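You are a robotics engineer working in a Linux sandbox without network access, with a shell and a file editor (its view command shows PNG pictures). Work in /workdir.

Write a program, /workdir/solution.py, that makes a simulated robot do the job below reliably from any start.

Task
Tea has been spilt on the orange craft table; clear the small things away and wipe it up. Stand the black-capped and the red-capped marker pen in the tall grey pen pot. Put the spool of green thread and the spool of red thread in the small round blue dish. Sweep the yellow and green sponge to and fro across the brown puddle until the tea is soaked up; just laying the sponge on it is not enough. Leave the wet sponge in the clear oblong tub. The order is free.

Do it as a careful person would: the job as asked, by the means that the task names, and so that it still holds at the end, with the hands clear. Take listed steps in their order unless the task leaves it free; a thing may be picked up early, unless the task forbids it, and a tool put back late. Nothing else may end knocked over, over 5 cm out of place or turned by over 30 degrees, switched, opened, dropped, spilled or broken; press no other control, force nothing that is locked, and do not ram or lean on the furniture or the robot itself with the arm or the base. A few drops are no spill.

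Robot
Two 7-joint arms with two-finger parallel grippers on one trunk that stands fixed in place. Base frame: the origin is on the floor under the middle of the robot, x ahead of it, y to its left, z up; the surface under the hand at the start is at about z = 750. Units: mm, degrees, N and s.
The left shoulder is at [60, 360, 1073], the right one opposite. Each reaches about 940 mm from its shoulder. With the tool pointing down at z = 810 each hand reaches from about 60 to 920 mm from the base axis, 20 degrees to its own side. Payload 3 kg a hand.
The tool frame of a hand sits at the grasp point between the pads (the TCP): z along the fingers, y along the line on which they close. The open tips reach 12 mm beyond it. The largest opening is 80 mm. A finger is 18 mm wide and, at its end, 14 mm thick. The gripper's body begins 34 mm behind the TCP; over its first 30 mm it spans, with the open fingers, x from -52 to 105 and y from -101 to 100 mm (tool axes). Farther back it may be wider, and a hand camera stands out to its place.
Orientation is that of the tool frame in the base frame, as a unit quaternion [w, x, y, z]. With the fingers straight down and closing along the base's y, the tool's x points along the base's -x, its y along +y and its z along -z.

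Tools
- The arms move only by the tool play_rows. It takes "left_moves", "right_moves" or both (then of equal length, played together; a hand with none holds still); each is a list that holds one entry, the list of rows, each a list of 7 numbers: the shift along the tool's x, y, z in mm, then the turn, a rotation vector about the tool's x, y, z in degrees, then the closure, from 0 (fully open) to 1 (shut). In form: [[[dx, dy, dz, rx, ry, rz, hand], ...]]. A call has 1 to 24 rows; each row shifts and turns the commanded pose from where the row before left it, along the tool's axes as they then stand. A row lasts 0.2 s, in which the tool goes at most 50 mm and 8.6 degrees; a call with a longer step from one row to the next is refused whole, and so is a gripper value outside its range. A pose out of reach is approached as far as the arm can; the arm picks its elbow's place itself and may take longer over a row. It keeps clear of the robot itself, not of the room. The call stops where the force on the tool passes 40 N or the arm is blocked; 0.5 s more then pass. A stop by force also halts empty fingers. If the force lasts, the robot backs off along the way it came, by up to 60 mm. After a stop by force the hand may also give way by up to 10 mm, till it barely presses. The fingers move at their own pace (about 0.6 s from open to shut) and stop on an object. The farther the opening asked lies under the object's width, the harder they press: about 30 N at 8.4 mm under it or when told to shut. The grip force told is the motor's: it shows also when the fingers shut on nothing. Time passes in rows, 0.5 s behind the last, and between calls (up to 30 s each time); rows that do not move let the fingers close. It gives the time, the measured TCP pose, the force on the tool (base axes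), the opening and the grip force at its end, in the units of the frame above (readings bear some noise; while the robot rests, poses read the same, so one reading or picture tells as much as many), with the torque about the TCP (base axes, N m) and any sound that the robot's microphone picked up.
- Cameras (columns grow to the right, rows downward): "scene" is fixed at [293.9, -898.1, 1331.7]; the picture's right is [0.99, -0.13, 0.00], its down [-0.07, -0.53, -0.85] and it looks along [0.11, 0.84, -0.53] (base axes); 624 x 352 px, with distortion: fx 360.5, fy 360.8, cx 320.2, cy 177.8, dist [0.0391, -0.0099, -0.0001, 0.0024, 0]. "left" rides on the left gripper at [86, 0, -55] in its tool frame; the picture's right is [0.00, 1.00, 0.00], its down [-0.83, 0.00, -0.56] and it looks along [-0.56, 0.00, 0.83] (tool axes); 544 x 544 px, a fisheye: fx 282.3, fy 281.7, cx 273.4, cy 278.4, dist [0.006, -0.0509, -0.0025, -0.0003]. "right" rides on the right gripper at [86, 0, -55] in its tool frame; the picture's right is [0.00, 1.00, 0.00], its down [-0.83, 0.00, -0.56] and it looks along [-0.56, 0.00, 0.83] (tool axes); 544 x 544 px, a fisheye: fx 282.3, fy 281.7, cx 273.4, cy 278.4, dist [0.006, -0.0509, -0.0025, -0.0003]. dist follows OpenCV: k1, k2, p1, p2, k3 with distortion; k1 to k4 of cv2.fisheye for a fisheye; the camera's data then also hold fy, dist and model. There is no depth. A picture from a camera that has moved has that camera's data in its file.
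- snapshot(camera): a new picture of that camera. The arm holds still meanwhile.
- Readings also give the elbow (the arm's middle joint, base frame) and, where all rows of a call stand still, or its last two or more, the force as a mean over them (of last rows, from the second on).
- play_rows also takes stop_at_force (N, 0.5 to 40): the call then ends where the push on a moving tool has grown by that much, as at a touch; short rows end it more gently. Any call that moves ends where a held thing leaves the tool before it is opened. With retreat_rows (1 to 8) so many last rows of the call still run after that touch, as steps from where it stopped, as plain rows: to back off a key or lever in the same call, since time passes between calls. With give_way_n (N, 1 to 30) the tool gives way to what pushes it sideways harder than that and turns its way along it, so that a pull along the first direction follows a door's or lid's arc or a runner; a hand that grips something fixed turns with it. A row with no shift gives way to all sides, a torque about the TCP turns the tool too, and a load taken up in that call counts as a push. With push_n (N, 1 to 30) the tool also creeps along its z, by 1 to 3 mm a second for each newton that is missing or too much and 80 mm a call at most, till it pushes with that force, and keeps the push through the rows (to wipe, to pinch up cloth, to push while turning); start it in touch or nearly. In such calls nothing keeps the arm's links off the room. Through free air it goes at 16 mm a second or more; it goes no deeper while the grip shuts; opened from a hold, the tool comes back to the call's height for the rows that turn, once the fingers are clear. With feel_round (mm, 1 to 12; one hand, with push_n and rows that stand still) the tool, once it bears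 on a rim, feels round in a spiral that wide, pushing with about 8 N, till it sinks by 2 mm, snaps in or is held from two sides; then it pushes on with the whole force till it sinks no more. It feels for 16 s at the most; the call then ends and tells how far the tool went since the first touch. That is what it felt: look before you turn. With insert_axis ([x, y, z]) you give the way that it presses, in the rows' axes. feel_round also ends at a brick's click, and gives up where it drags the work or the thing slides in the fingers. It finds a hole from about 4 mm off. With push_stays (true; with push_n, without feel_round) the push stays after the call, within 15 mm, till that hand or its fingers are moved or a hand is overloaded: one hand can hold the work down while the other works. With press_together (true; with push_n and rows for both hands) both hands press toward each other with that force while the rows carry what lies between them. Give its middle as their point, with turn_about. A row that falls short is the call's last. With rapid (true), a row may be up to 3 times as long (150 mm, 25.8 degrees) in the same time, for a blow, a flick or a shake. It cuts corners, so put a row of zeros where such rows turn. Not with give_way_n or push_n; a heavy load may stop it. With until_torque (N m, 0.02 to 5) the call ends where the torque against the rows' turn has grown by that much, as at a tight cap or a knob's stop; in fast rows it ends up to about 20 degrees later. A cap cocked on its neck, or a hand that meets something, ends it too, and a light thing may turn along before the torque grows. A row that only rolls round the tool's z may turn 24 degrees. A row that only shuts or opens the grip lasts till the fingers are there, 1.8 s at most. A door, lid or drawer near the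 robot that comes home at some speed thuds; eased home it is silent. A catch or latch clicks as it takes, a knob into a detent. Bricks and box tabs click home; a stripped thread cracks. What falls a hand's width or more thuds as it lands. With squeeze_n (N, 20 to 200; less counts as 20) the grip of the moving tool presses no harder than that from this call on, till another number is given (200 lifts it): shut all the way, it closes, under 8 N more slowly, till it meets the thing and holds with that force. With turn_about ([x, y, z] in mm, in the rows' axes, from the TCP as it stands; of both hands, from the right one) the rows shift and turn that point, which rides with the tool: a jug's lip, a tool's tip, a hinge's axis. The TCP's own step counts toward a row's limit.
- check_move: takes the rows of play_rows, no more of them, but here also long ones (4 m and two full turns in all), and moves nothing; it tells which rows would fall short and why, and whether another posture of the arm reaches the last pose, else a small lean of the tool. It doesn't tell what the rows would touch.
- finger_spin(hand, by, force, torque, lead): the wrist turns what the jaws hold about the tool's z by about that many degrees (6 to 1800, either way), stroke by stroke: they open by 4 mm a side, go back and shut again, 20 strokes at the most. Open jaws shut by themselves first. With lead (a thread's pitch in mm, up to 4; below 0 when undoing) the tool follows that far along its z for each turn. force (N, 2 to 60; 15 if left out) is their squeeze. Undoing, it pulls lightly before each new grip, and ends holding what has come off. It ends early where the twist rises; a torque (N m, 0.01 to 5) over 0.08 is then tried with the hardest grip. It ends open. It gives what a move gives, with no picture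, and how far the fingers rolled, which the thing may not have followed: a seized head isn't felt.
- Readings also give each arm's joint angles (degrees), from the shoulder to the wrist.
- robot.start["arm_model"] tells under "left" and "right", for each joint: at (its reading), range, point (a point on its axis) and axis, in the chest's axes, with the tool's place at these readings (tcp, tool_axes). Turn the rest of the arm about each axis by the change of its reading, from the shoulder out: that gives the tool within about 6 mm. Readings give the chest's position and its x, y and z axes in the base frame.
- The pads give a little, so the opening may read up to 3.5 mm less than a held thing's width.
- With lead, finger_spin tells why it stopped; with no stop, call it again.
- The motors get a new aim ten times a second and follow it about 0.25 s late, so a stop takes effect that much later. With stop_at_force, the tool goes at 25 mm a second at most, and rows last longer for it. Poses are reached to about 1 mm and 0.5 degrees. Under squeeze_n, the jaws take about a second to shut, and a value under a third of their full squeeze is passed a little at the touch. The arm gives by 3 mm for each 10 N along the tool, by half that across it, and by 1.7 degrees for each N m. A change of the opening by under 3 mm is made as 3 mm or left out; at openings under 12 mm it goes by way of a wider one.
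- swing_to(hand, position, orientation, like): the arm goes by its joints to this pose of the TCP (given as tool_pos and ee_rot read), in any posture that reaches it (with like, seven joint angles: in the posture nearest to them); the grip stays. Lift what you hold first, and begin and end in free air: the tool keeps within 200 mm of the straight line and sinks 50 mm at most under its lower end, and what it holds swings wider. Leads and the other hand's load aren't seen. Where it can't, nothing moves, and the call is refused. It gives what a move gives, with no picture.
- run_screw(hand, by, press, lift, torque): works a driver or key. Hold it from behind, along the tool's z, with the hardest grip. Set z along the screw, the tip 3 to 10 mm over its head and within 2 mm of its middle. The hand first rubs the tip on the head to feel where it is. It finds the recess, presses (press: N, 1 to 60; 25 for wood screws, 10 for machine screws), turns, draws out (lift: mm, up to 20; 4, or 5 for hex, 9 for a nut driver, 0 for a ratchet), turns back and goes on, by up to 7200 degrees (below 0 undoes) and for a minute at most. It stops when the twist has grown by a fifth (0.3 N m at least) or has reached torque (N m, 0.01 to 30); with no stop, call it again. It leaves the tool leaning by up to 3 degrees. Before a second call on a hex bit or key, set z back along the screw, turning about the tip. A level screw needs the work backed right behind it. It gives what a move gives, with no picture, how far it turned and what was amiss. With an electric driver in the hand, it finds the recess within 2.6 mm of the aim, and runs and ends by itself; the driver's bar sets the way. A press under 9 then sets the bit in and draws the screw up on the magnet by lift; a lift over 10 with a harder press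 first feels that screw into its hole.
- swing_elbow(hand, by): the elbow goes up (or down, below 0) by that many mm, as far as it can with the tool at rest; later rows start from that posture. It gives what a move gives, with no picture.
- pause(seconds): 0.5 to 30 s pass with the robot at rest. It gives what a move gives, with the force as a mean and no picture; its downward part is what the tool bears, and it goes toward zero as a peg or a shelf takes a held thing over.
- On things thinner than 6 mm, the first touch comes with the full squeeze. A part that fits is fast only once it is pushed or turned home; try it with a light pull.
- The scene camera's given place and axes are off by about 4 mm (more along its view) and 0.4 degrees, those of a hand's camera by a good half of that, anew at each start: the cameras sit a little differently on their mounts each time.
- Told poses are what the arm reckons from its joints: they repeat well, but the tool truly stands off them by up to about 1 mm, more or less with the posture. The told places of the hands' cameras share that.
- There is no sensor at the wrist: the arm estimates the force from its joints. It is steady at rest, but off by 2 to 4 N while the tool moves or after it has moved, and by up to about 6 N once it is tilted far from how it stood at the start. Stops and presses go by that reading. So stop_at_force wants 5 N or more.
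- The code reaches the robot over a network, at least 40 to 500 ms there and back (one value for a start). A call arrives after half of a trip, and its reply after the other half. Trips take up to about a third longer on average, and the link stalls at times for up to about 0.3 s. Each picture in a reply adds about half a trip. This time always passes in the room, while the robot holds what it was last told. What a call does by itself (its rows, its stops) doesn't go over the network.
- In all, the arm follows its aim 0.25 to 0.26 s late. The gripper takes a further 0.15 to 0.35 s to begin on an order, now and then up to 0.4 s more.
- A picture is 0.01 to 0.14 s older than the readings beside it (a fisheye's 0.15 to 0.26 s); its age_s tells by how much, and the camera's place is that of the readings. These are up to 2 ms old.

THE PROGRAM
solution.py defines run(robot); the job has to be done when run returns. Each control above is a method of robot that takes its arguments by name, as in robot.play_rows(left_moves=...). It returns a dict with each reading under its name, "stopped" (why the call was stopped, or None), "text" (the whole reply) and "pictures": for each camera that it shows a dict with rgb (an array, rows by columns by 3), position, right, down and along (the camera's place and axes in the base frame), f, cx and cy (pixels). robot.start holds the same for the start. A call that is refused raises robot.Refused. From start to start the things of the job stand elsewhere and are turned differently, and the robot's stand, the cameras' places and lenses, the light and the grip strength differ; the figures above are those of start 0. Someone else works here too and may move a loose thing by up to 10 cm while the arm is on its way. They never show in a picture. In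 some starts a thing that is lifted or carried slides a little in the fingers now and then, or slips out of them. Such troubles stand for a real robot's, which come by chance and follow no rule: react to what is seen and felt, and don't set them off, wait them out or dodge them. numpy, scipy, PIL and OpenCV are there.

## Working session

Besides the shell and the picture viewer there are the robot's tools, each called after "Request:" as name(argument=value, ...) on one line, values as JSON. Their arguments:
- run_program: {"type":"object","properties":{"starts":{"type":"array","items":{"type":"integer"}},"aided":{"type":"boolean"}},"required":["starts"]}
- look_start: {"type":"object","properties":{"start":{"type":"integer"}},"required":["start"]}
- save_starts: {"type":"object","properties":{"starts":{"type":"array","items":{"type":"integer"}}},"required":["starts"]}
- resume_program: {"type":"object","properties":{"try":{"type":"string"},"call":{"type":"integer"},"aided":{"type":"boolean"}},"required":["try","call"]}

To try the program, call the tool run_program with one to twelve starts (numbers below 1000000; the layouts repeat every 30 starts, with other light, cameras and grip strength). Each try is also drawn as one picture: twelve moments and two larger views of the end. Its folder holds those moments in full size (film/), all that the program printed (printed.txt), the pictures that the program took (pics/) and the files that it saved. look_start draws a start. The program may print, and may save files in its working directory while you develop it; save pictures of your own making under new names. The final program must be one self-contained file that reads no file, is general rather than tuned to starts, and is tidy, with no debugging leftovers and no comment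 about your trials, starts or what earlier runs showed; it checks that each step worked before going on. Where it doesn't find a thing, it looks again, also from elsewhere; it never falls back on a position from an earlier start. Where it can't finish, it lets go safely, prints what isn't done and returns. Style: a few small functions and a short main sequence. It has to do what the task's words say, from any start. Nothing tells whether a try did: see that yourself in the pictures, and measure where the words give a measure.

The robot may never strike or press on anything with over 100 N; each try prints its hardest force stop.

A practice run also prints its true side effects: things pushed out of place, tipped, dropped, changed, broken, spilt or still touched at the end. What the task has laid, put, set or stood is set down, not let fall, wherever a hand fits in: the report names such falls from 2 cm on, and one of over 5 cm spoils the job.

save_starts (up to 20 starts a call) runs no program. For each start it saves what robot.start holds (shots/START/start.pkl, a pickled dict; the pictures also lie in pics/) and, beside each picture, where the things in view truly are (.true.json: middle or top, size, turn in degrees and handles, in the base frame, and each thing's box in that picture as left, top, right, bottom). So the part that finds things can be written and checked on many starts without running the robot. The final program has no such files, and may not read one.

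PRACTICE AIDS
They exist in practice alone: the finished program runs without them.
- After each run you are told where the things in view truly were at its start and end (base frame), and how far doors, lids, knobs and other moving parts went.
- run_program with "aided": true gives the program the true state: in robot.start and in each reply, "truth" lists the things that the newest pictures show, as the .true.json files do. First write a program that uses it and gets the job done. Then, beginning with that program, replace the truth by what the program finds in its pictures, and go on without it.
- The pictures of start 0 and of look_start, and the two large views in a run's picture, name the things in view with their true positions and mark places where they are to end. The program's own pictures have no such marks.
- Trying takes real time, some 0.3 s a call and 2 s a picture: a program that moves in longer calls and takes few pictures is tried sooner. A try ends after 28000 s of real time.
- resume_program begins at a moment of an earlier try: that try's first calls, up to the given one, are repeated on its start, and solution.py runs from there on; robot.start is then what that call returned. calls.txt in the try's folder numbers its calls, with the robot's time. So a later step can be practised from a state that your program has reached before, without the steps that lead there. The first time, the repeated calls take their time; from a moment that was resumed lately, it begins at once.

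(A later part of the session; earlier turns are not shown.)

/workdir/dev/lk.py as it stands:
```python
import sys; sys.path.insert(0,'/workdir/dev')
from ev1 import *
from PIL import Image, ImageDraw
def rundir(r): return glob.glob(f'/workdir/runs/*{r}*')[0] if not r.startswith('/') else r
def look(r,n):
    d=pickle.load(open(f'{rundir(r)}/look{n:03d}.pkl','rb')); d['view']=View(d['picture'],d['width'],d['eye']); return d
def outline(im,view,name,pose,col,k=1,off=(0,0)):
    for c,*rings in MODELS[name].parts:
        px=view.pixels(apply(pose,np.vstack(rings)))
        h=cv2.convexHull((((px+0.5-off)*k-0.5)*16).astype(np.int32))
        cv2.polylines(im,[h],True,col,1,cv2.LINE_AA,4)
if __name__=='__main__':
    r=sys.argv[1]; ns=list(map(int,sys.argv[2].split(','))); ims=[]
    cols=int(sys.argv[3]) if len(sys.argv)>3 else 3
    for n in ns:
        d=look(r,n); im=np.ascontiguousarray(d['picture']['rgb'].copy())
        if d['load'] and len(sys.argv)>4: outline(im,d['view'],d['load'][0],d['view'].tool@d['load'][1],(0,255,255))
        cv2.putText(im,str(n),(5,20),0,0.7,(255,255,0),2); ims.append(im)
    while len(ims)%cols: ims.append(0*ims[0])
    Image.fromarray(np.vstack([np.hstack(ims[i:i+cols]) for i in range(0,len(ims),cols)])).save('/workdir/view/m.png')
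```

```bash
cd /workdir && export OMP_NUM_THREADS=1 OPENBLAS_NUM_THREADS=1 && cat dev/tea.py && python dev/tea.py 026
```

```text
# top view of the spill from the first and the last survey, per run
import sys,json,glob; sys.path.insert(0,'/workdir/dev')
from lk import *
def view(f):
    d=json.load(open(f)); d['rgb']=np.array(Image.open(f[:-5]+'.png').convert('RGB'))
    for k in ('position','right','down','along'): d[k]=np.array(d[k],float)
    d.setdefault('f',d.get('fx'))
    return View(d,80,CAMERA_MOUNT[:3,3])
tiles=[]
for r in sorted(sum([glob.glob('/workdir/runs/'+a+'*') for a in sys.argv[1:]],[])):
    fs=[f for f in sorted(glob.glob(r+'/pics/*_left.json')+glob.glob(r+'/pics/*_right.json')) if 'true' not in f]
    post=[f for f in fs if np.linalg.norm(np.abs(np.array(json.load(open(f))['position']))-apply(shift(560,170,1100)@facing(0,-10),CAMERA_MOUNT[:3,3]))<8]
    first=[view(next(f for f in post if h in f)) for h in ('_left','_right')]; last=[view(next(f for f in post[::-1] if h in f)) for h in ('_left','_right')]
    c=find_puddle(first).mean(0); grid=level_grid(c-160,c+160,1.0)[::-1,::-1]
    pair=[]
    for vs in (first,last):
        v=vs[0] if c[1]>0 else vs[1]
        pair.append(cv2.remap(v.picture['rgb'],v.pixels(at_level(grid,TABLE)),None,cv2.INTER_CUBIC))
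    im=np.ascontiguousarray(np.hstack(pair)); cv2.putText(im,r.split('start')[-1],(4,20),0,0.7,(255,255,255),2); tiles.append(im)
while len(tiles)%3: tiles.append(0*tiles[0])
Image.fromarray(np.vstack([np.hstack(tiles[i:i+3]) for i in range(0,len(tiles),3)])).save('/workdir/view/tea.png')Traceback (most recent call last):
  File "/workdir/dev/tea.py", line 21, in <module>
    Image.fromarray(np.vstack([np.hstack(tiles[i:i+3]) for i in range(0,len(tiles),3)])).save('/workdir/view/tea.png')
                               ~~~~~~~~~^^^^^^^^^^^^^^
    return _nx.concatenate(arrs, 1, dtype=dtype, casting=casting)
           ~~~~~~~~~~~~~~~^^^^^^^^^^^^^^^^^^^^^^^^^^^^^^^^^^^^^^^
ValueError: all the input array dimensions except for the concatenation axis must match exactly, but along dimension 0, the array at index 0 has size 320 and the array at index 1 has size 321
```

View /workdir/view/tea.png

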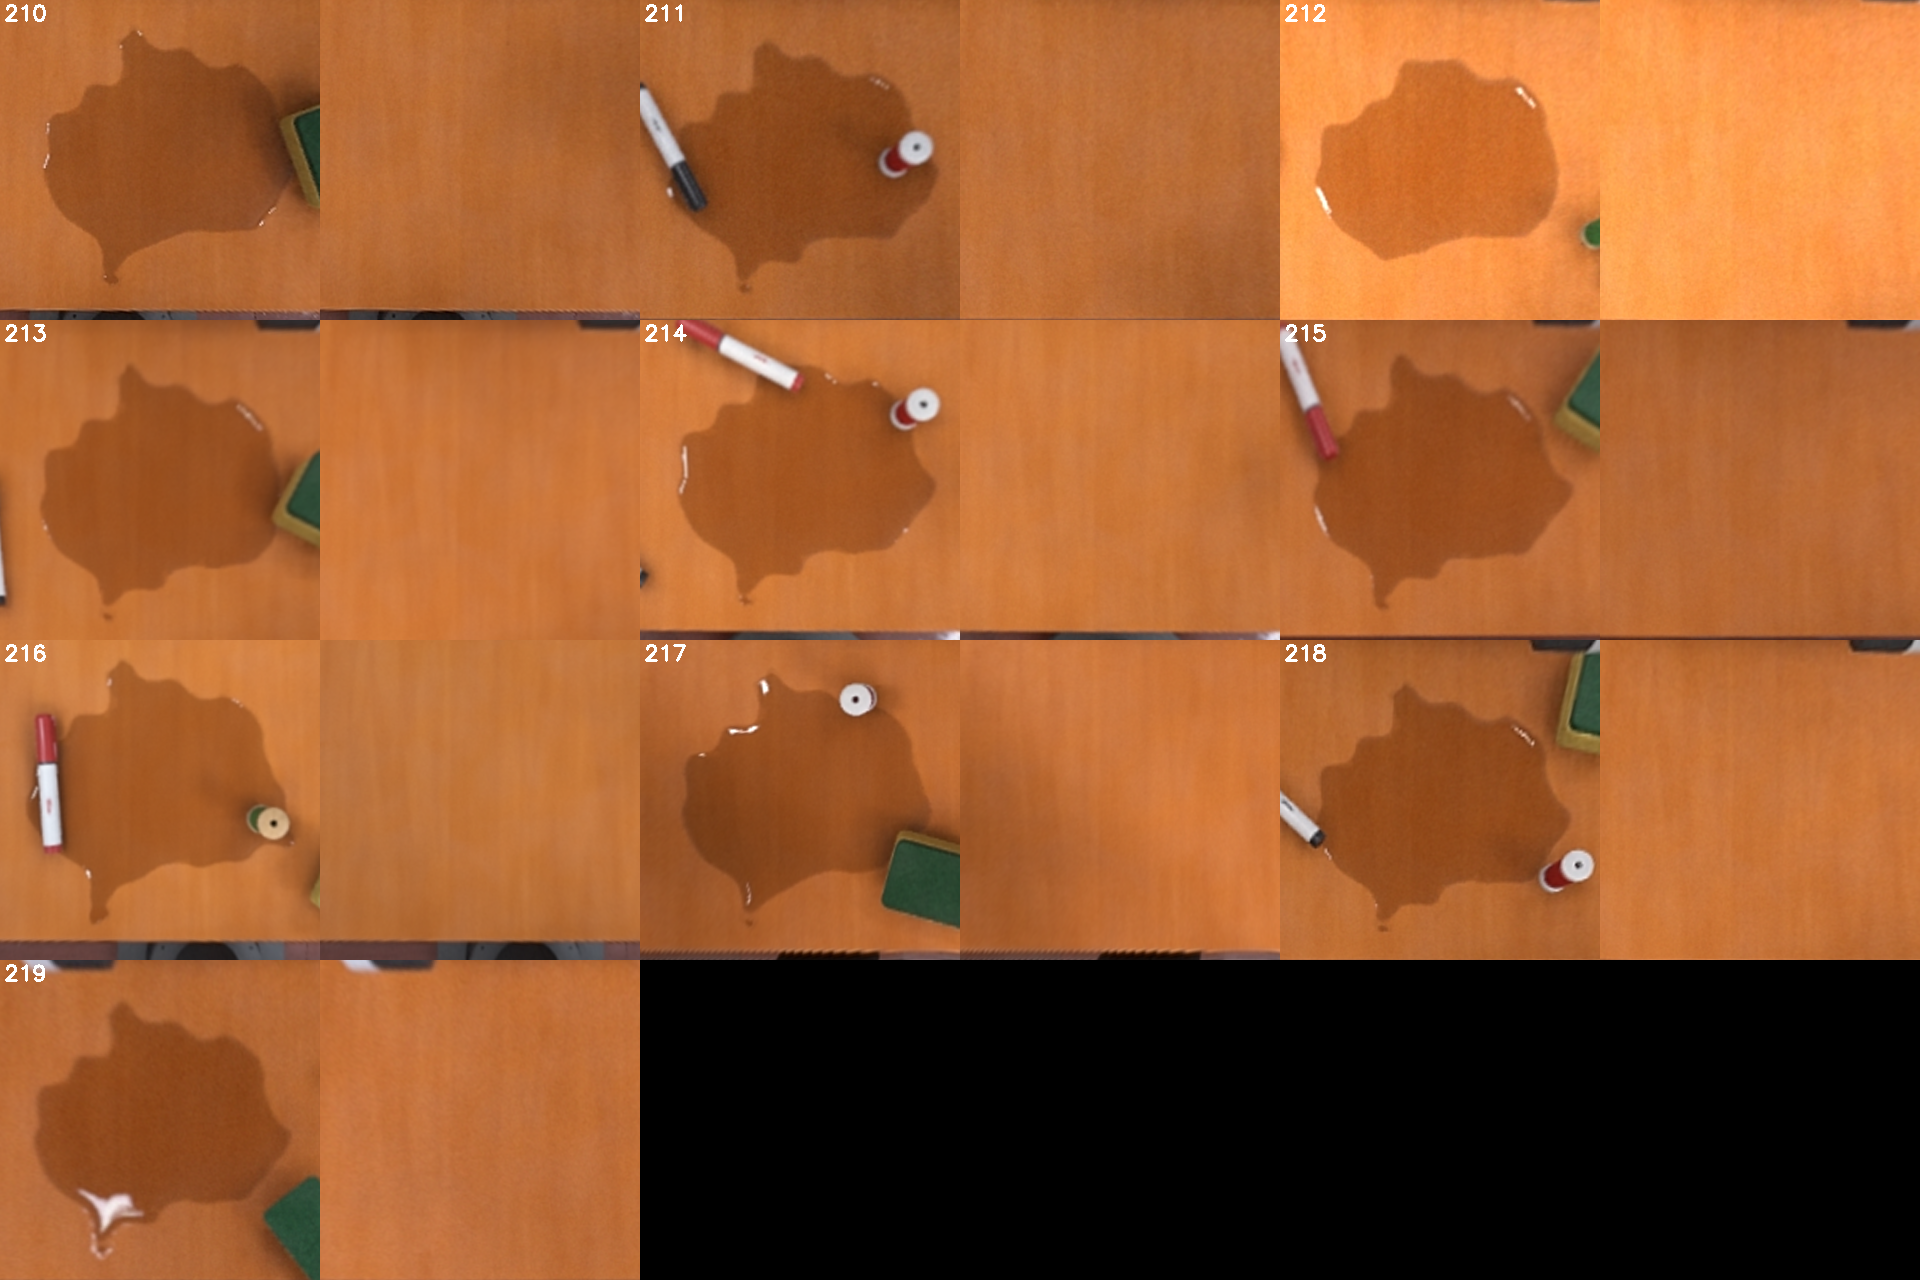

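```bash
cd /workdir && export OMP_NUM_THREADS=1 OPENBLAS_NUM_THREADS=1 && sed -i 's/c=find_puddle(first).mean(0);/c=find_puddle(first).mean(0).round();/' dev/tea.py && rm view/tea.png && python dev/tea.py 026 && ls -la view/tea.png
```

```text
-rw-r--r-- 1 agent agent 1706458 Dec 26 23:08 view/tea.png
```

View /workdir/view/tea.png

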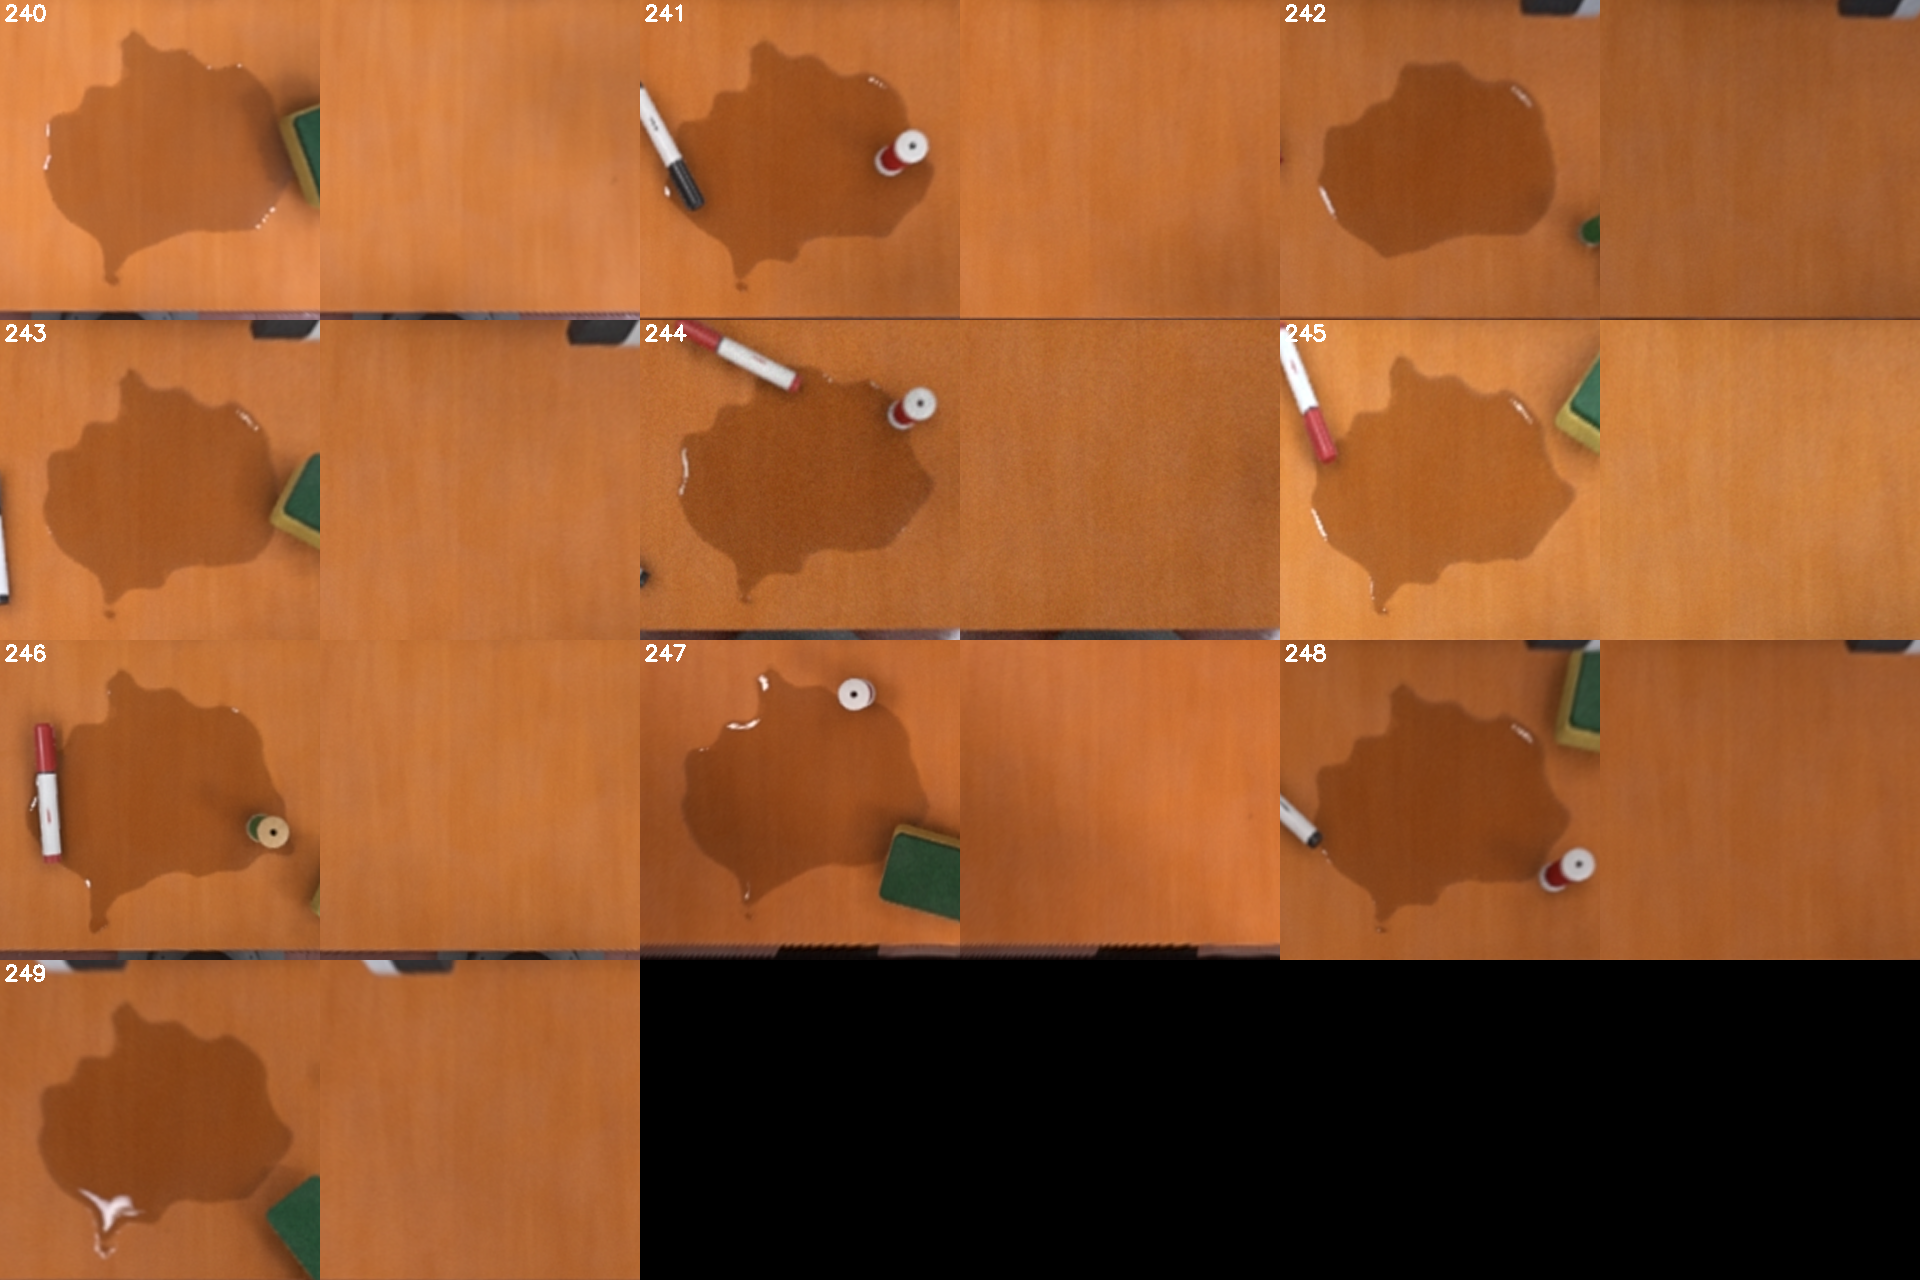

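```bash
cd /workdir && export OMP_NUM_THREADS=1 OPENBLAS_NUM_THREADS=1 && cat dev/pm.py; for s in 240 247 241 249; do echo == $s; ls runs/026_start$s/pics | grep png | tr '\n' ' '; echo; done; grep -n "" runs/026_start241/calls.txt | sed -n 60,110p | cut -c1-200
```

```text
import sys,glob; from PIL import Image,ImageDraw
r=glob.glob('/workdir/runs/*'+sys.argv[1]+'*')[0]; ns=sys.argv[2].split(','); c=int(sys.argv[3]) if len(sys.argv)>3 else 3
M=Image.new('RGB',(544*c,544*((len(ns)+c-1)//c)))
for i,n in enumerate(ns):
    im=Image.open(glob.glob(f'{r}/pics/{int(n):03d}_*.png')[0]).convert('RGB'); ImageDraw.Draw(im).text((5,5),n,fill='yellow'); M.paste(im,(544*(i%c),544*(i//c)))
M.save('/workdir/view/m.png')
== 240
000_left.png 000_right.png 000_scene.png 003_left.png 006_left.png 008_left.png 011_right.png 013_right.png 016_right.png 020_left.png 025_left.png 028_left.png 041_left.png 045_left.png 052_left.png 059_left.png 063_left.png 067_left.png 070_left.png 076_left.png 083_left.png 086_left.png 091_right.png 095_right.png 100_right.png 105_right.png 108_right.png 110_right.png 114_right.png 117_right.png 123_right.png 128_right.png 131_right.png 134_right.png 138_right.png 166_right.png 175_right.png 178_right.png 182_right.png 188_right.png 194_right.png 197_right.png 200_left.png 203_left.png 205_left.png 207_right.png 209_right.png 211_right.png 
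== 247
000_left.png 000_right.png 000_scene.png 003_left.png 006_left.png 008_left.png 011_right.png 013_right.png 016_right.png 020_left.png 025_left.png 028_left.png 041_left.png 045_left.png 052_left.png 059_left.png 063_left.png 067_left.png 071_left.png 077_left.png 083_left.png 087_left.png 089_left.png 094_right.png 098_right.png 103_right.png 108_right.png 111_right.png 115_right.png 118_right.png 124_right.png 128_right.png 132_right.png 135_right.png 139_right.png 162_right.png 174_right.png 177_right.png 180_right.png 188_right.png 197_right.png 200_right.png 203_right.png 210_right.png 216_right.png 219_right.png 222_left.png 224_left.png 227_left.png 229_right.png 231_right.png 233_right.png 
== 241
000_left.png 000_right.png 000_scene.png 003_left.png 006_left.png 008_left.png 011_right.png 013_right.png 016_right.png 022_left.png 026_left.png 032_left.png 038_left.png 042_left.png 046_left.png 050_left.png 056_left.png 062_left.png 066_left.png 068_left.png 073_right.png 077_right.png 084_left.png 086_left.png 089_left.png 091_right.png 093_right.png 096_right.png 100_right.png 104_right.png 109_right.png 114_right.png 117_right.png 121_right.png 124_right.png 130_right.png 134_right.png 137_right.png 142_right.png 145_right.png 173_right.png 182_right.png 185_right.png 189_right.png 194_right.png 199_right.png 203_right.png 206_left.png 208_left.png 210_left.png 213_right.png 215_right.png 217_right.png 
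== 249
000_left.png 000_right.png 000_scene.png 003_left.png 006_left.png 008_left.png 011_right.png 013_right.png 016_right.png 020_left.png 024_left.png 032_left.png 034_left.png 037_left.png 039_right.png 042_right.png 044_right.png 048_left.png 052_left.png 055_left.png 068_left.png 071_left.png 079_left.png 085_left.png 088_left.png 093_left.png 096_left.png 103_left.png 109_left.png 113_left.png 115_left.png 118_left.png 122_right.png 126_right.png 131_right.png 135_right.png 139_right.png 141_right.png 145_right.png 149_right.png 154_right.png 159_right.png 162_right.png 165_right.png 171_left.png 174_left.png 197_left.png 207_left.png 214_right.png 217_right.png 224_right.png 229_right.png 232_right.png 236_left.png 238_left.png 240_left.png 242_right.png 244_right.png 246_right.png 
60:60 135.0 s play_rows
61:61 135.1 s snapshot
62:62 137.4 s play_rows
63:63 139.2 s play_rows
64:64 140.7 s play_rows
65:65 145.1 s play_rows
66:66 149.7 s play_rows
67:67 149.8 s snapshot
68:68 152.6 s play_rows
69:69 152.7 s snapshot
70:70 155.9 s play_rows
71:71 156.0 s snapshot
72:72 160.0 s play_rows
73:73 160.1 s snapshot
74:74 162.9 s play_rows
75:75 163.0 s snapshot
76:76 166.2 s play_rows
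77:77 166.3 s snapshot
78:78 185.2 s check_move
79:79 189.4 s play_rows
80:80 189.4 s snapshot
81:81 190.2 s check_move
82:82 195.2 s play_rows
83:83 195.2 s snapshot
84:84 197.6 s play_rows
85:85 198.7 s play_rows
86:86 199.2 s check_move
87:87 200.9 s play_rows
88:88 200.9 s snapshot
89:89 202.3 s check_move
90:90 205.9 s play_rows
91:91 207.7 s play_rows
92:92 207.8 s snapshot
93:93 209.7 s play_rows
94:94 211.4 s play_rows
95:95 211.5 s snapshot
96:96 212.8 s check_move
97:97 217.1 s play_rows
98:98 217.2 s snapshot
99:99 217.8 s check_move
100:100 222.8 s play_rows
101:101 222.8 s snapshot
102:102 225.0 s play_rows
103:103 226.2 s play_rows
104:104 226.5 s check_move
105:105 230.4 s play_rows
106:106 230.5 s snapshot
107:107 231.5 s check_move
108:108 235.2 s play_rows
109:109 236.9 s play_rows
110:110 237.0 s snapshot
```

View /workdir/runs/026_start240/film.png

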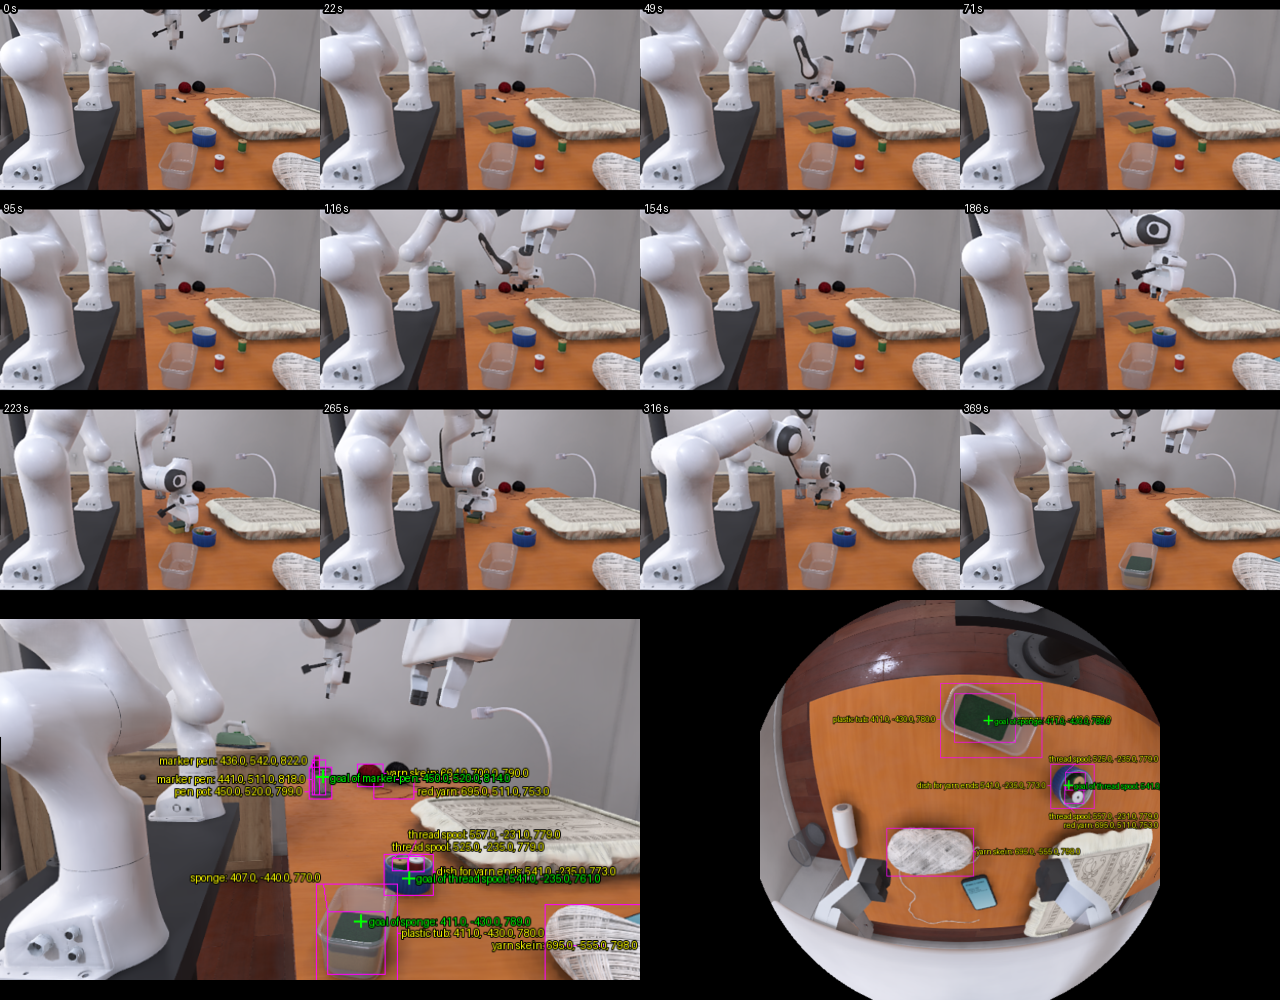

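```bash
cd /workdir && export OMP_NUM_THREADS=1 OPENBLAS_NUM_THREADS=1 && python dev/pm.py 026_start240 175,207 2 && cp view/m.png view/a.png && python dev/pm.py 026_start247 174,200 2 && cp view/m.png view/b.png && python dev/pm.py 026_start241 73,77,91,100 4 && cp view/m.png view/c.png && python dev/pm.py 026_start249 20,24,32,48 4 && python - <<'E'
from PIL import Image
ims=[Image.open(f'/workdir/view/{n}.png') for n in 'abcm']
M=Image.new('RGB',(544*4,544*3))
M.paste(ims[0],(0,0));M.paste(ims[1],(1088,0));M.paste(ims[2],(0,544));M.paste(ims[3],(0,1088))
M.save('/workdir/view/m2.png')
E
```

```text
(no output)
```

View /workdir/view/m2.png

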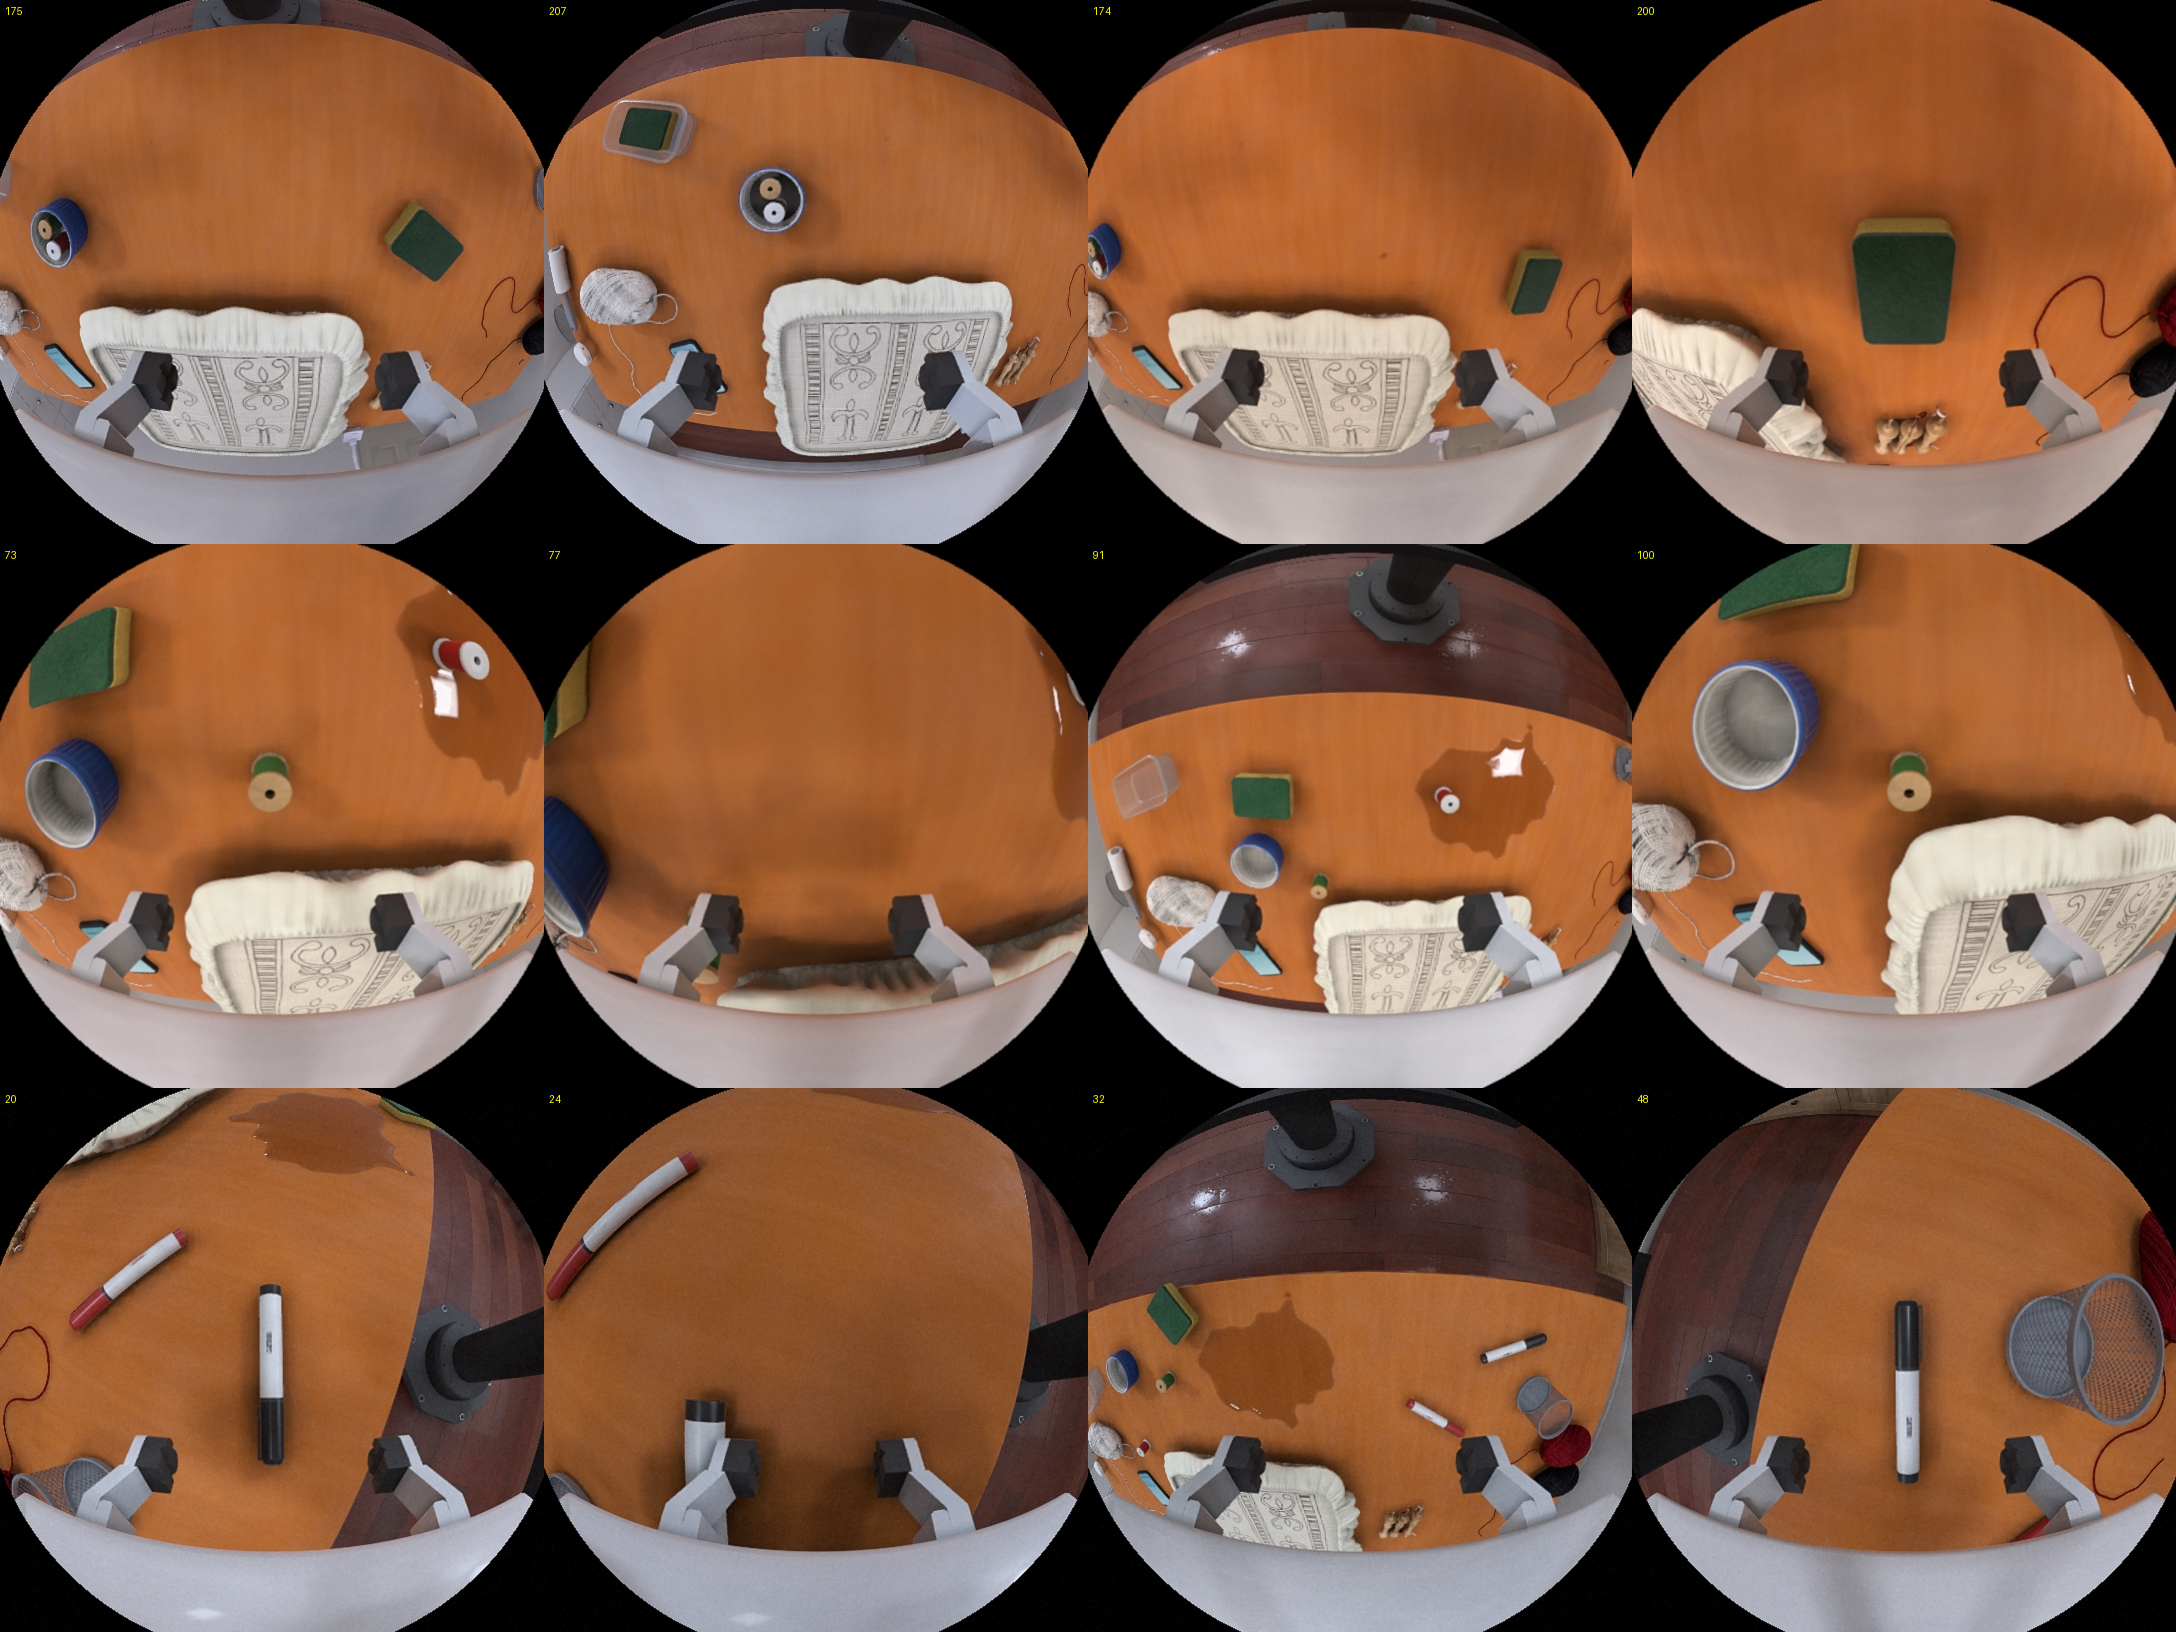

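Request:
run_program(starts=[250,251,252,253,254,255,256,257,258,259])

```text
start 250: the program ran to its end; ended at 344 s after 158 calls; force stops 0; side effects: none; picture: runs/027_start250/film.png
truly, at the start (base frame, mm): marker pen middle [753.0, 502.0, 759.0], turned -120.0 degrees; pen pot middle [622.0, 655.0, 799.0], turned 18.0 degrees; marker pen middle [595.0, 259.0, 759.0], turned 8.0 degrees; thread spool middle [662.0, -52.0, 771.0], turned 79.0 degrees; dish for yarn ends middle [604.0, -510.0, 773.0], turned 167.0 degrees; thread spool middle [640.0, -115.0, 771.0], turned 45.0 degrees; sponge middle [742.0, -70.0, 766.0]; plastic tub middle [610.0, -359.0, 780.0], turned 6.0 degrees
truly, at the end (base frame, mm): marker pen middle [615.0, 644.0, 819.0], turned -121.0 degrees; pen pot middle [622.0, 655.0, 799.0], turned 18.0 degrees; marker pen middle [599.0, 669.0, 822.0], turned -63.0 degrees; thread spool middle [620.0, -506.0, 779.0], turned 78.0 degrees; dish for yarn ends middle [604.0, -510.0, 773.0], turned 167.0 degrees; thread spool middle [587.0, -515.0, 779.0], turned 42.0 degrees; sponge middle [597.0, -361.0, 770.0]; plastic tub middle [609.0, -359.0, 780.0], turned 6.0 degrees
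done

start 251: the program ran to its end; ended at 563 s after 219 calls; force stops 0; side effects: none; picture: runs/027_start251/film.png
truly, at the start (base frame, mm): marker pen middle [567.0, 151.0, 759.0], turned 120.0 degrees; pen pot middle [552.0, 665.0, 799.0], turned 1.0 degrees; marker pen middle [643.0, 303.0, 759.0], turned 118.0 degrees; thread spool middle [816.0, -282.0, 771.0], turned -26.0 degrees; dish for yarn ends middle [668.0, -366.0, 773.0], turned 86.0 degrees; thread spool middle [570.0, -34.0, 771.0], turned 19.0 degrees; sponge middle [563.0, -141.0, 766.0]; plastic tub middle [702.0, -517.0, 780.0], turned 178.0 degrees
truly, at the end (base frame, mm): marker pen middle [541.0, 657.0, 819.0], turned -133.0 degrees; pen pot middle [552.0, 665.0, 799.0], turned 1.0 degrees; marker pen middle [567.0, 652.0, 821.0], turned -131.0 degrees; thread spool middle [686.0, -366.0, 779.0], turned -27.0 degrees; dish for yarn ends middle [668.0, -366.0, 773.0], turned 86.0 degrees; thread spool middle [649.0, -366.0, 779.0], turned 17.0 degrees; sponge middle [695.0, -517.0, 770.0]; plastic tub middle [702.0, -517.0, 780.0], turned 178.0 degrees
trying again: the red pen is not between the fingers
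done

start 252: the program ran to its end; ended at 552 s after 237 calls; force stops 0; side effects: none; picture: runs/027_start252/film.png
truly, at the start (base frame, mm): marker pen middle [761.0, 255.0, 759.0], turned 122.0 degrees; pen pot middle [613.0, 463.0, 799.0], turned 160.0 degrees; marker pen middle [684.0, 123.0, 759.0], turned 91.0 degrees; thread spool middle [838.0, -81.0, 771.0], turned -94.0 degrees; dish for yarn ends middle [718.0, -558.0, 773.0], turned -142.0 degrees; thread spool middle [635.0, -30.0, 771.0], turned -103.0 degrees; sponge middle [788.0, -205.0, 766.0]; plastic tub middle [805.0, -366.0, 780.0], turned -116.0 degrees
truly, at the end (base frame, mm): marker pen middle [607.0, 463.0, 815.0], turned -156.0 degrees; pen pot middle [613.0, 463.0, 799.0], turned 160.0 degrees; marker pen middle [609.0, 442.0, 820.0], turned -161.0 degrees; thread spool middle [700.0, -556.0, 779.0], turned -79.0 degrees; dish for yarn ends middle [718.0, -558.0, 773.0], turned -142.0 degrees; thread spool middle [738.0, -559.0, 779.0], turned -103.0 degrees; sponge middle [810.0, -354.0, 770.0]; plastic tub middle [805.0, -364.0, 780.0], turned -115.0 degrees
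trying again: the red pen slipped out
trying again: the green spool is not between the fingers
done

start 253: the program ran to its end; ended at 469 s after 209 calls; force stops 0; side effects: none; picture: runs/027_start253/film.png
truly, at the start (base frame, mm): marker pen middle [710.0, 205.0, 759.0], turned 1.0 degrees; pen pot middle [643.0, 642.0, 799.0], turned -98.0 degrees; marker pen middle [826.0, 404.0, 759.0], turned -135.0 degrees; thread spool middle [722.0, -312.0, 771.0], turned 100.0 degrees; dish for yarn ends middle [676.0, -468.0, 773.0], turned 93.0 degrees; thread spool middle [801.0, 73.0, 771.0], turned 89.0 degrees; sponge middle [757.0, -231.0, 766.0]; plastic tub middle [630.0, -300.0, 780.0], turned 90.0 degrees
truly, at the end (base frame, mm): marker pen middle [653.0, 633.0, 819.0], turned -41.0 degrees; pen pot middle [643.0, 642.0, 799.0], turned -98.0 degrees; marker pen middle [621.0, 629.0, 821.0], turned -26.0 degrees; thread spool middle [693.0, -467.0, 779.0], turned 101.0 degrees; dish for yarn ends middle [676.0, -468.0, 773.0], turned 93.0 degrees; thread spool middle [662.0, -476.0, 779.0], turned -76.0 degrees; sponge middle [630.0, -312.0, 770.0]; plastic tub middle [630.0, -302.0, 780.0], turned 90.0 degrees
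done

start 254: the program ran to its end; ended at 485 s after 198 calls; force stops 0; side effects: none; picture: runs/027_start254/film.png
truly, at the start (base frame, mm): marker pen middle [539.0, 251.0, 759.0], turned -78.0 degrees; pen pot middle [691.0, 662.0, 799.0], turned 157.0 degrees; marker pen middle [730.0, 121.0, 759.0], turned -64.0 degrees; thread spool middle [682.0, -174.0, 771.0], turned 179.0 degrees; dish for yarn ends middle [694.0, -327.0, 773.0], turned -75.0 degrees; thread spool middle [598.0, -148.0, 771.0], turned 179.0 degrees; sponge middle [751.0, -74.0, 766.0]; plastic tub middle [542.0, -315.0, 780.0], turned 6.0 degrees
truly, at the end (base frame, mm): marker pen middle [692.0, 649.0, 819.0], turned -75.0 degrees; pen pot middle [691.0, 662.0, 799.0], turned 157.0 degrees; marker pen middle [708.0, 680.0, 821.0], turned -72.0 degrees; thread spool middle [677.0, -329.0, 779.0], turned 179.0 degrees; dish for yarn ends middle [695.0, -329.0, 773.0], turned -75.0 degrees; thread spool middle [711.0, -330.0, 779.0], turned 179.0 degrees; sponge middle [529.0, -316.0, 770.0]; plastic tub middle [541.0, -315.0, 780.0], turned 6.0 degrees
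done

start 255: the program ran to its end; ended at 440 s after 212 calls; force stops 0; side effects: none; picture: runs/027_start255/film.png
truly, at the start (base frame, mm): marker pen middle [799.0, 93.0, 759.0], turned -64.0 degrees; pen pot middle [559.0, 448.0, 799.0], turned -58.0 degrees; marker pen middle [839.0, 316.0, 759.0], turned 2.0 degrees; thread spool middle [807.0, -362.0, 771.0], turned 30.0 degrees; dish for yarn ends middle [600.0, -411.0, 773.0], turned -51.0 degrees; thread spool middle [771.0, -115.0, 771.0], turned -111.0 degrees; sponge middle [618.0, -136.0, 766.0]; plastic tub middle [655.0, -641.0, 780.0], turned 158.0 degrees
truly, at the end (base frame, mm): marker pen middle [558.0, 434.0, 819.0], turned -87.0 degrees; pen pot middle [559.0, 448.0, 799.0], turned -58.0 degrees; marker pen middle [533.0, 452.0, 822.0], turned -41.0 degrees; thread spool middle [616.0, -416.0, 779.0], turned 29.0 degrees; dish for yarn ends middle [600.0, -411.0, 773.0], turned -51.0 degrees; thread spool middle [582.0, -413.0, 779.0], turned -112.0 degrees; sponge middle [650.0, -638.0, 770.0]; plastic tub middle [655.0, -641.0, 780.0], turned 158.0 degrees
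done

start 256: the program ran to its end; ended at 518 s after 210 calls; force stops 0; side effects: none; picture: runs/027_start256/film.png
truly, at the start (base frame, mm): marker pen middle [624.0, 54.0, 759.0], turned -71.0 degrees; pen pot middle [602.0, 622.0, 799.0], turned -96.0 degrees; marker pen middle [811.0, 224.0, 759.0], turned 76.0 degrees; thread spool middle [606.0, -293.0, 771.0], turned 179.0 degrees; dish for yarn ends middle [689.0, -389.0, 773.0], turned 127.0 degrees; thread spool middle [697.0, -183.0, 771.0], turned 173.0 degrees; sponge middle [840.0, -132.0, 766.0]; plastic tub middle [663.0, -578.0, 780.0], turned -85.0 degrees
truly, at the end (base frame, mm): marker pen middle [607.0, 610.0, 819.0], turned -69.0 degrees; pen pot middle [602.0, 622.0, 799.0], turned -96.0 degrees; marker pen middle [576.0, 615.0, 822.0], turned 6.0 degrees; thread spool middle [672.0, -386.0, 779.0], turned 173.0 degrees; dish for yarn ends middle [689.0, -389.0, 773.0], turned 127.0 degrees; thread spool middle [701.0, -390.0, 779.0], turned 172.0 degrees; sponge middle [662.0, -567.0, 770.0]; plastic tub middle [663.0, -578.0, 780.0], turned -85.0 degrees
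trying again: the red pen slipped out
done

start 257: the program ran to its end; ended at 622 s after 241 calls; force stops 0; side effects: none; picture: runs/027_start257/film.png
truly, at the start (base frame, mm): marker pen middle [864.0, 406.0, 759.0], turned 6.0 degrees; pen pot middle [774.0, 582.0, 799.0], turned 20.0 degrees; marker pen middle [864.0, 506.0, 759.0], turned -90.0 degrees; thread spool middle [609.0, -175.0, 771.0], turned 11.0 degrees; dish for yarn ends middle [803.0, -501.0, 773.0], turned -129.0 degrees; thread spool middle [699.0, -167.0, 771.0], turned -97.0 degrees; sponge middle [744.0, -89.0, 766.0]; plastic tub middle [653.0, -286.0, 780.0], turned -24.0 degrees
truly, at the end (base frame, mm): marker pen middle [779.0, 580.0, 815.0], turned -43.0 degrees; pen pot middle [774.0, 583.0, 799.0], turned 20.0 degrees; marker pen middle [785.0, 606.0, 821.0], turned -20.0 degrees; thread spool middle [789.0, -490.0, 779.0], turned 16.0 degrees; dish for yarn ends middle [806.0, -501.0, 773.0], turned -127.0 degrees; thread spool middle [819.0, -512.0, 779.0], turned -92.0 degrees; sponge middle [643.0, -282.0, 770.0]; plastic tub middle [653.0, -286.0, 780.0], turned -24.0 degrees
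truly, parts that move: dial turns from 0 (shut) to 355 (open) degrees: 0 at the start, 0 to 0 on the way, 0 at the end
trying again: the black pen slipped out
trying again: the black pen slipped out
done

start 258: the program ran to its end; ended at 351 s after 158 calls; force stops 0; side effects: none; picture: runs/027_start258/film.png
truly, at the start (base frame, mm): marker pen middle [727.0, 134.0, 759.0], turned 79.0 degrees; pen pot middle [541.0, 465.0, 799.0], turned 146.0 degrees; marker pen middle [640.0, 358.0, 759.0], turned -108.0 degrees; thread spool middle [725.0, -170.0, 771.0], turned -141.0 degrees; dish for yarn ends middle [713.0, -293.0, 773.0], turned -137.0 degrees; thread spool middle [562.0, -109.0, 771.0], turned 30.0 degrees; sponge middle [575.0, -199.0, 766.0]; plastic tub middle [557.0, -400.0, 780.0], turned -109.0 degrees
truly, at the end (base frame, mm): marker pen middle [530.0, 459.0, 819.0], turned -149.0 degrees; pen pot middle [541.0, 465.0, 799.0], turned 146.0 degrees; marker pen middle [520.0, 478.0, 821.0], turned -136.0 degrees; thread spool middle [728.0, -294.0, 779.0], turned -140.0 degrees; dish for yarn ends middle [713.0, -293.0, 773.0], turned -137.0 degrees; thread spool middle [700.0, -281.0, 779.0], turned 31.0 degrees; sponge middle [553.0, -410.0, 770.0]; plastic tub middle [557.0, -400.0, 780.0], turned -109.0 degrees
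done

start 259: the program ran to its end; ended at 368 s after 177 calls; force stops 0; side effects: none; picture: runs/027_start259/film.png
truly, at the start (base frame, mm): marker pen middle [647.0, 129.0, 759.0], turned 8.0 degrees; pen pot middle [568.0, 402.0, 799.0], turned -80.0 degrees; marker pen middle [762.0, 286.0, 759.0], turned -140.0 degrees; thread spool middle [715.0, -431.0, 771.0], turned -171.0 degrees; dish for yarn ends middle [714.0, -533.0, 773.0], turned 85.0 degrees; thread spool middle [751.0, -29.0, 771.0], turned -60.0 degrees; sponge middle [649.0, -118.0, 766.0]; plastic tub middle [544.0, -379.0, 780.0], turned 59.0 degrees
truly, at the end (base frame, mm): marker pen middle [578.0, 391.0, 819.0], turned -57.0 degrees; pen pot middle [568.0, 402.0, 799.0], turned -80.0 degrees; marker pen middle [549.0, 405.0, 821.0], turned -57.0 degrees; thread spool middle [731.0, -534.0, 779.0], turned -171.0 degrees; dish for yarn ends middle [714.0, -533.0, 773.0], turned 85.0 degrees; thread spool middle [698.0, -533.0, 779.0], turned -60.0 degrees; sponge middle [550.0, -369.0, 770.0]; plastic tub middle [544.0, -378.0, 780.0], turned 59.0 degrees
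truly, parts that move: dial turns from 0 (shut) to 355 (open) degrees: 0 at the start, 0 to 0 on the way, 0 at the end
done
```

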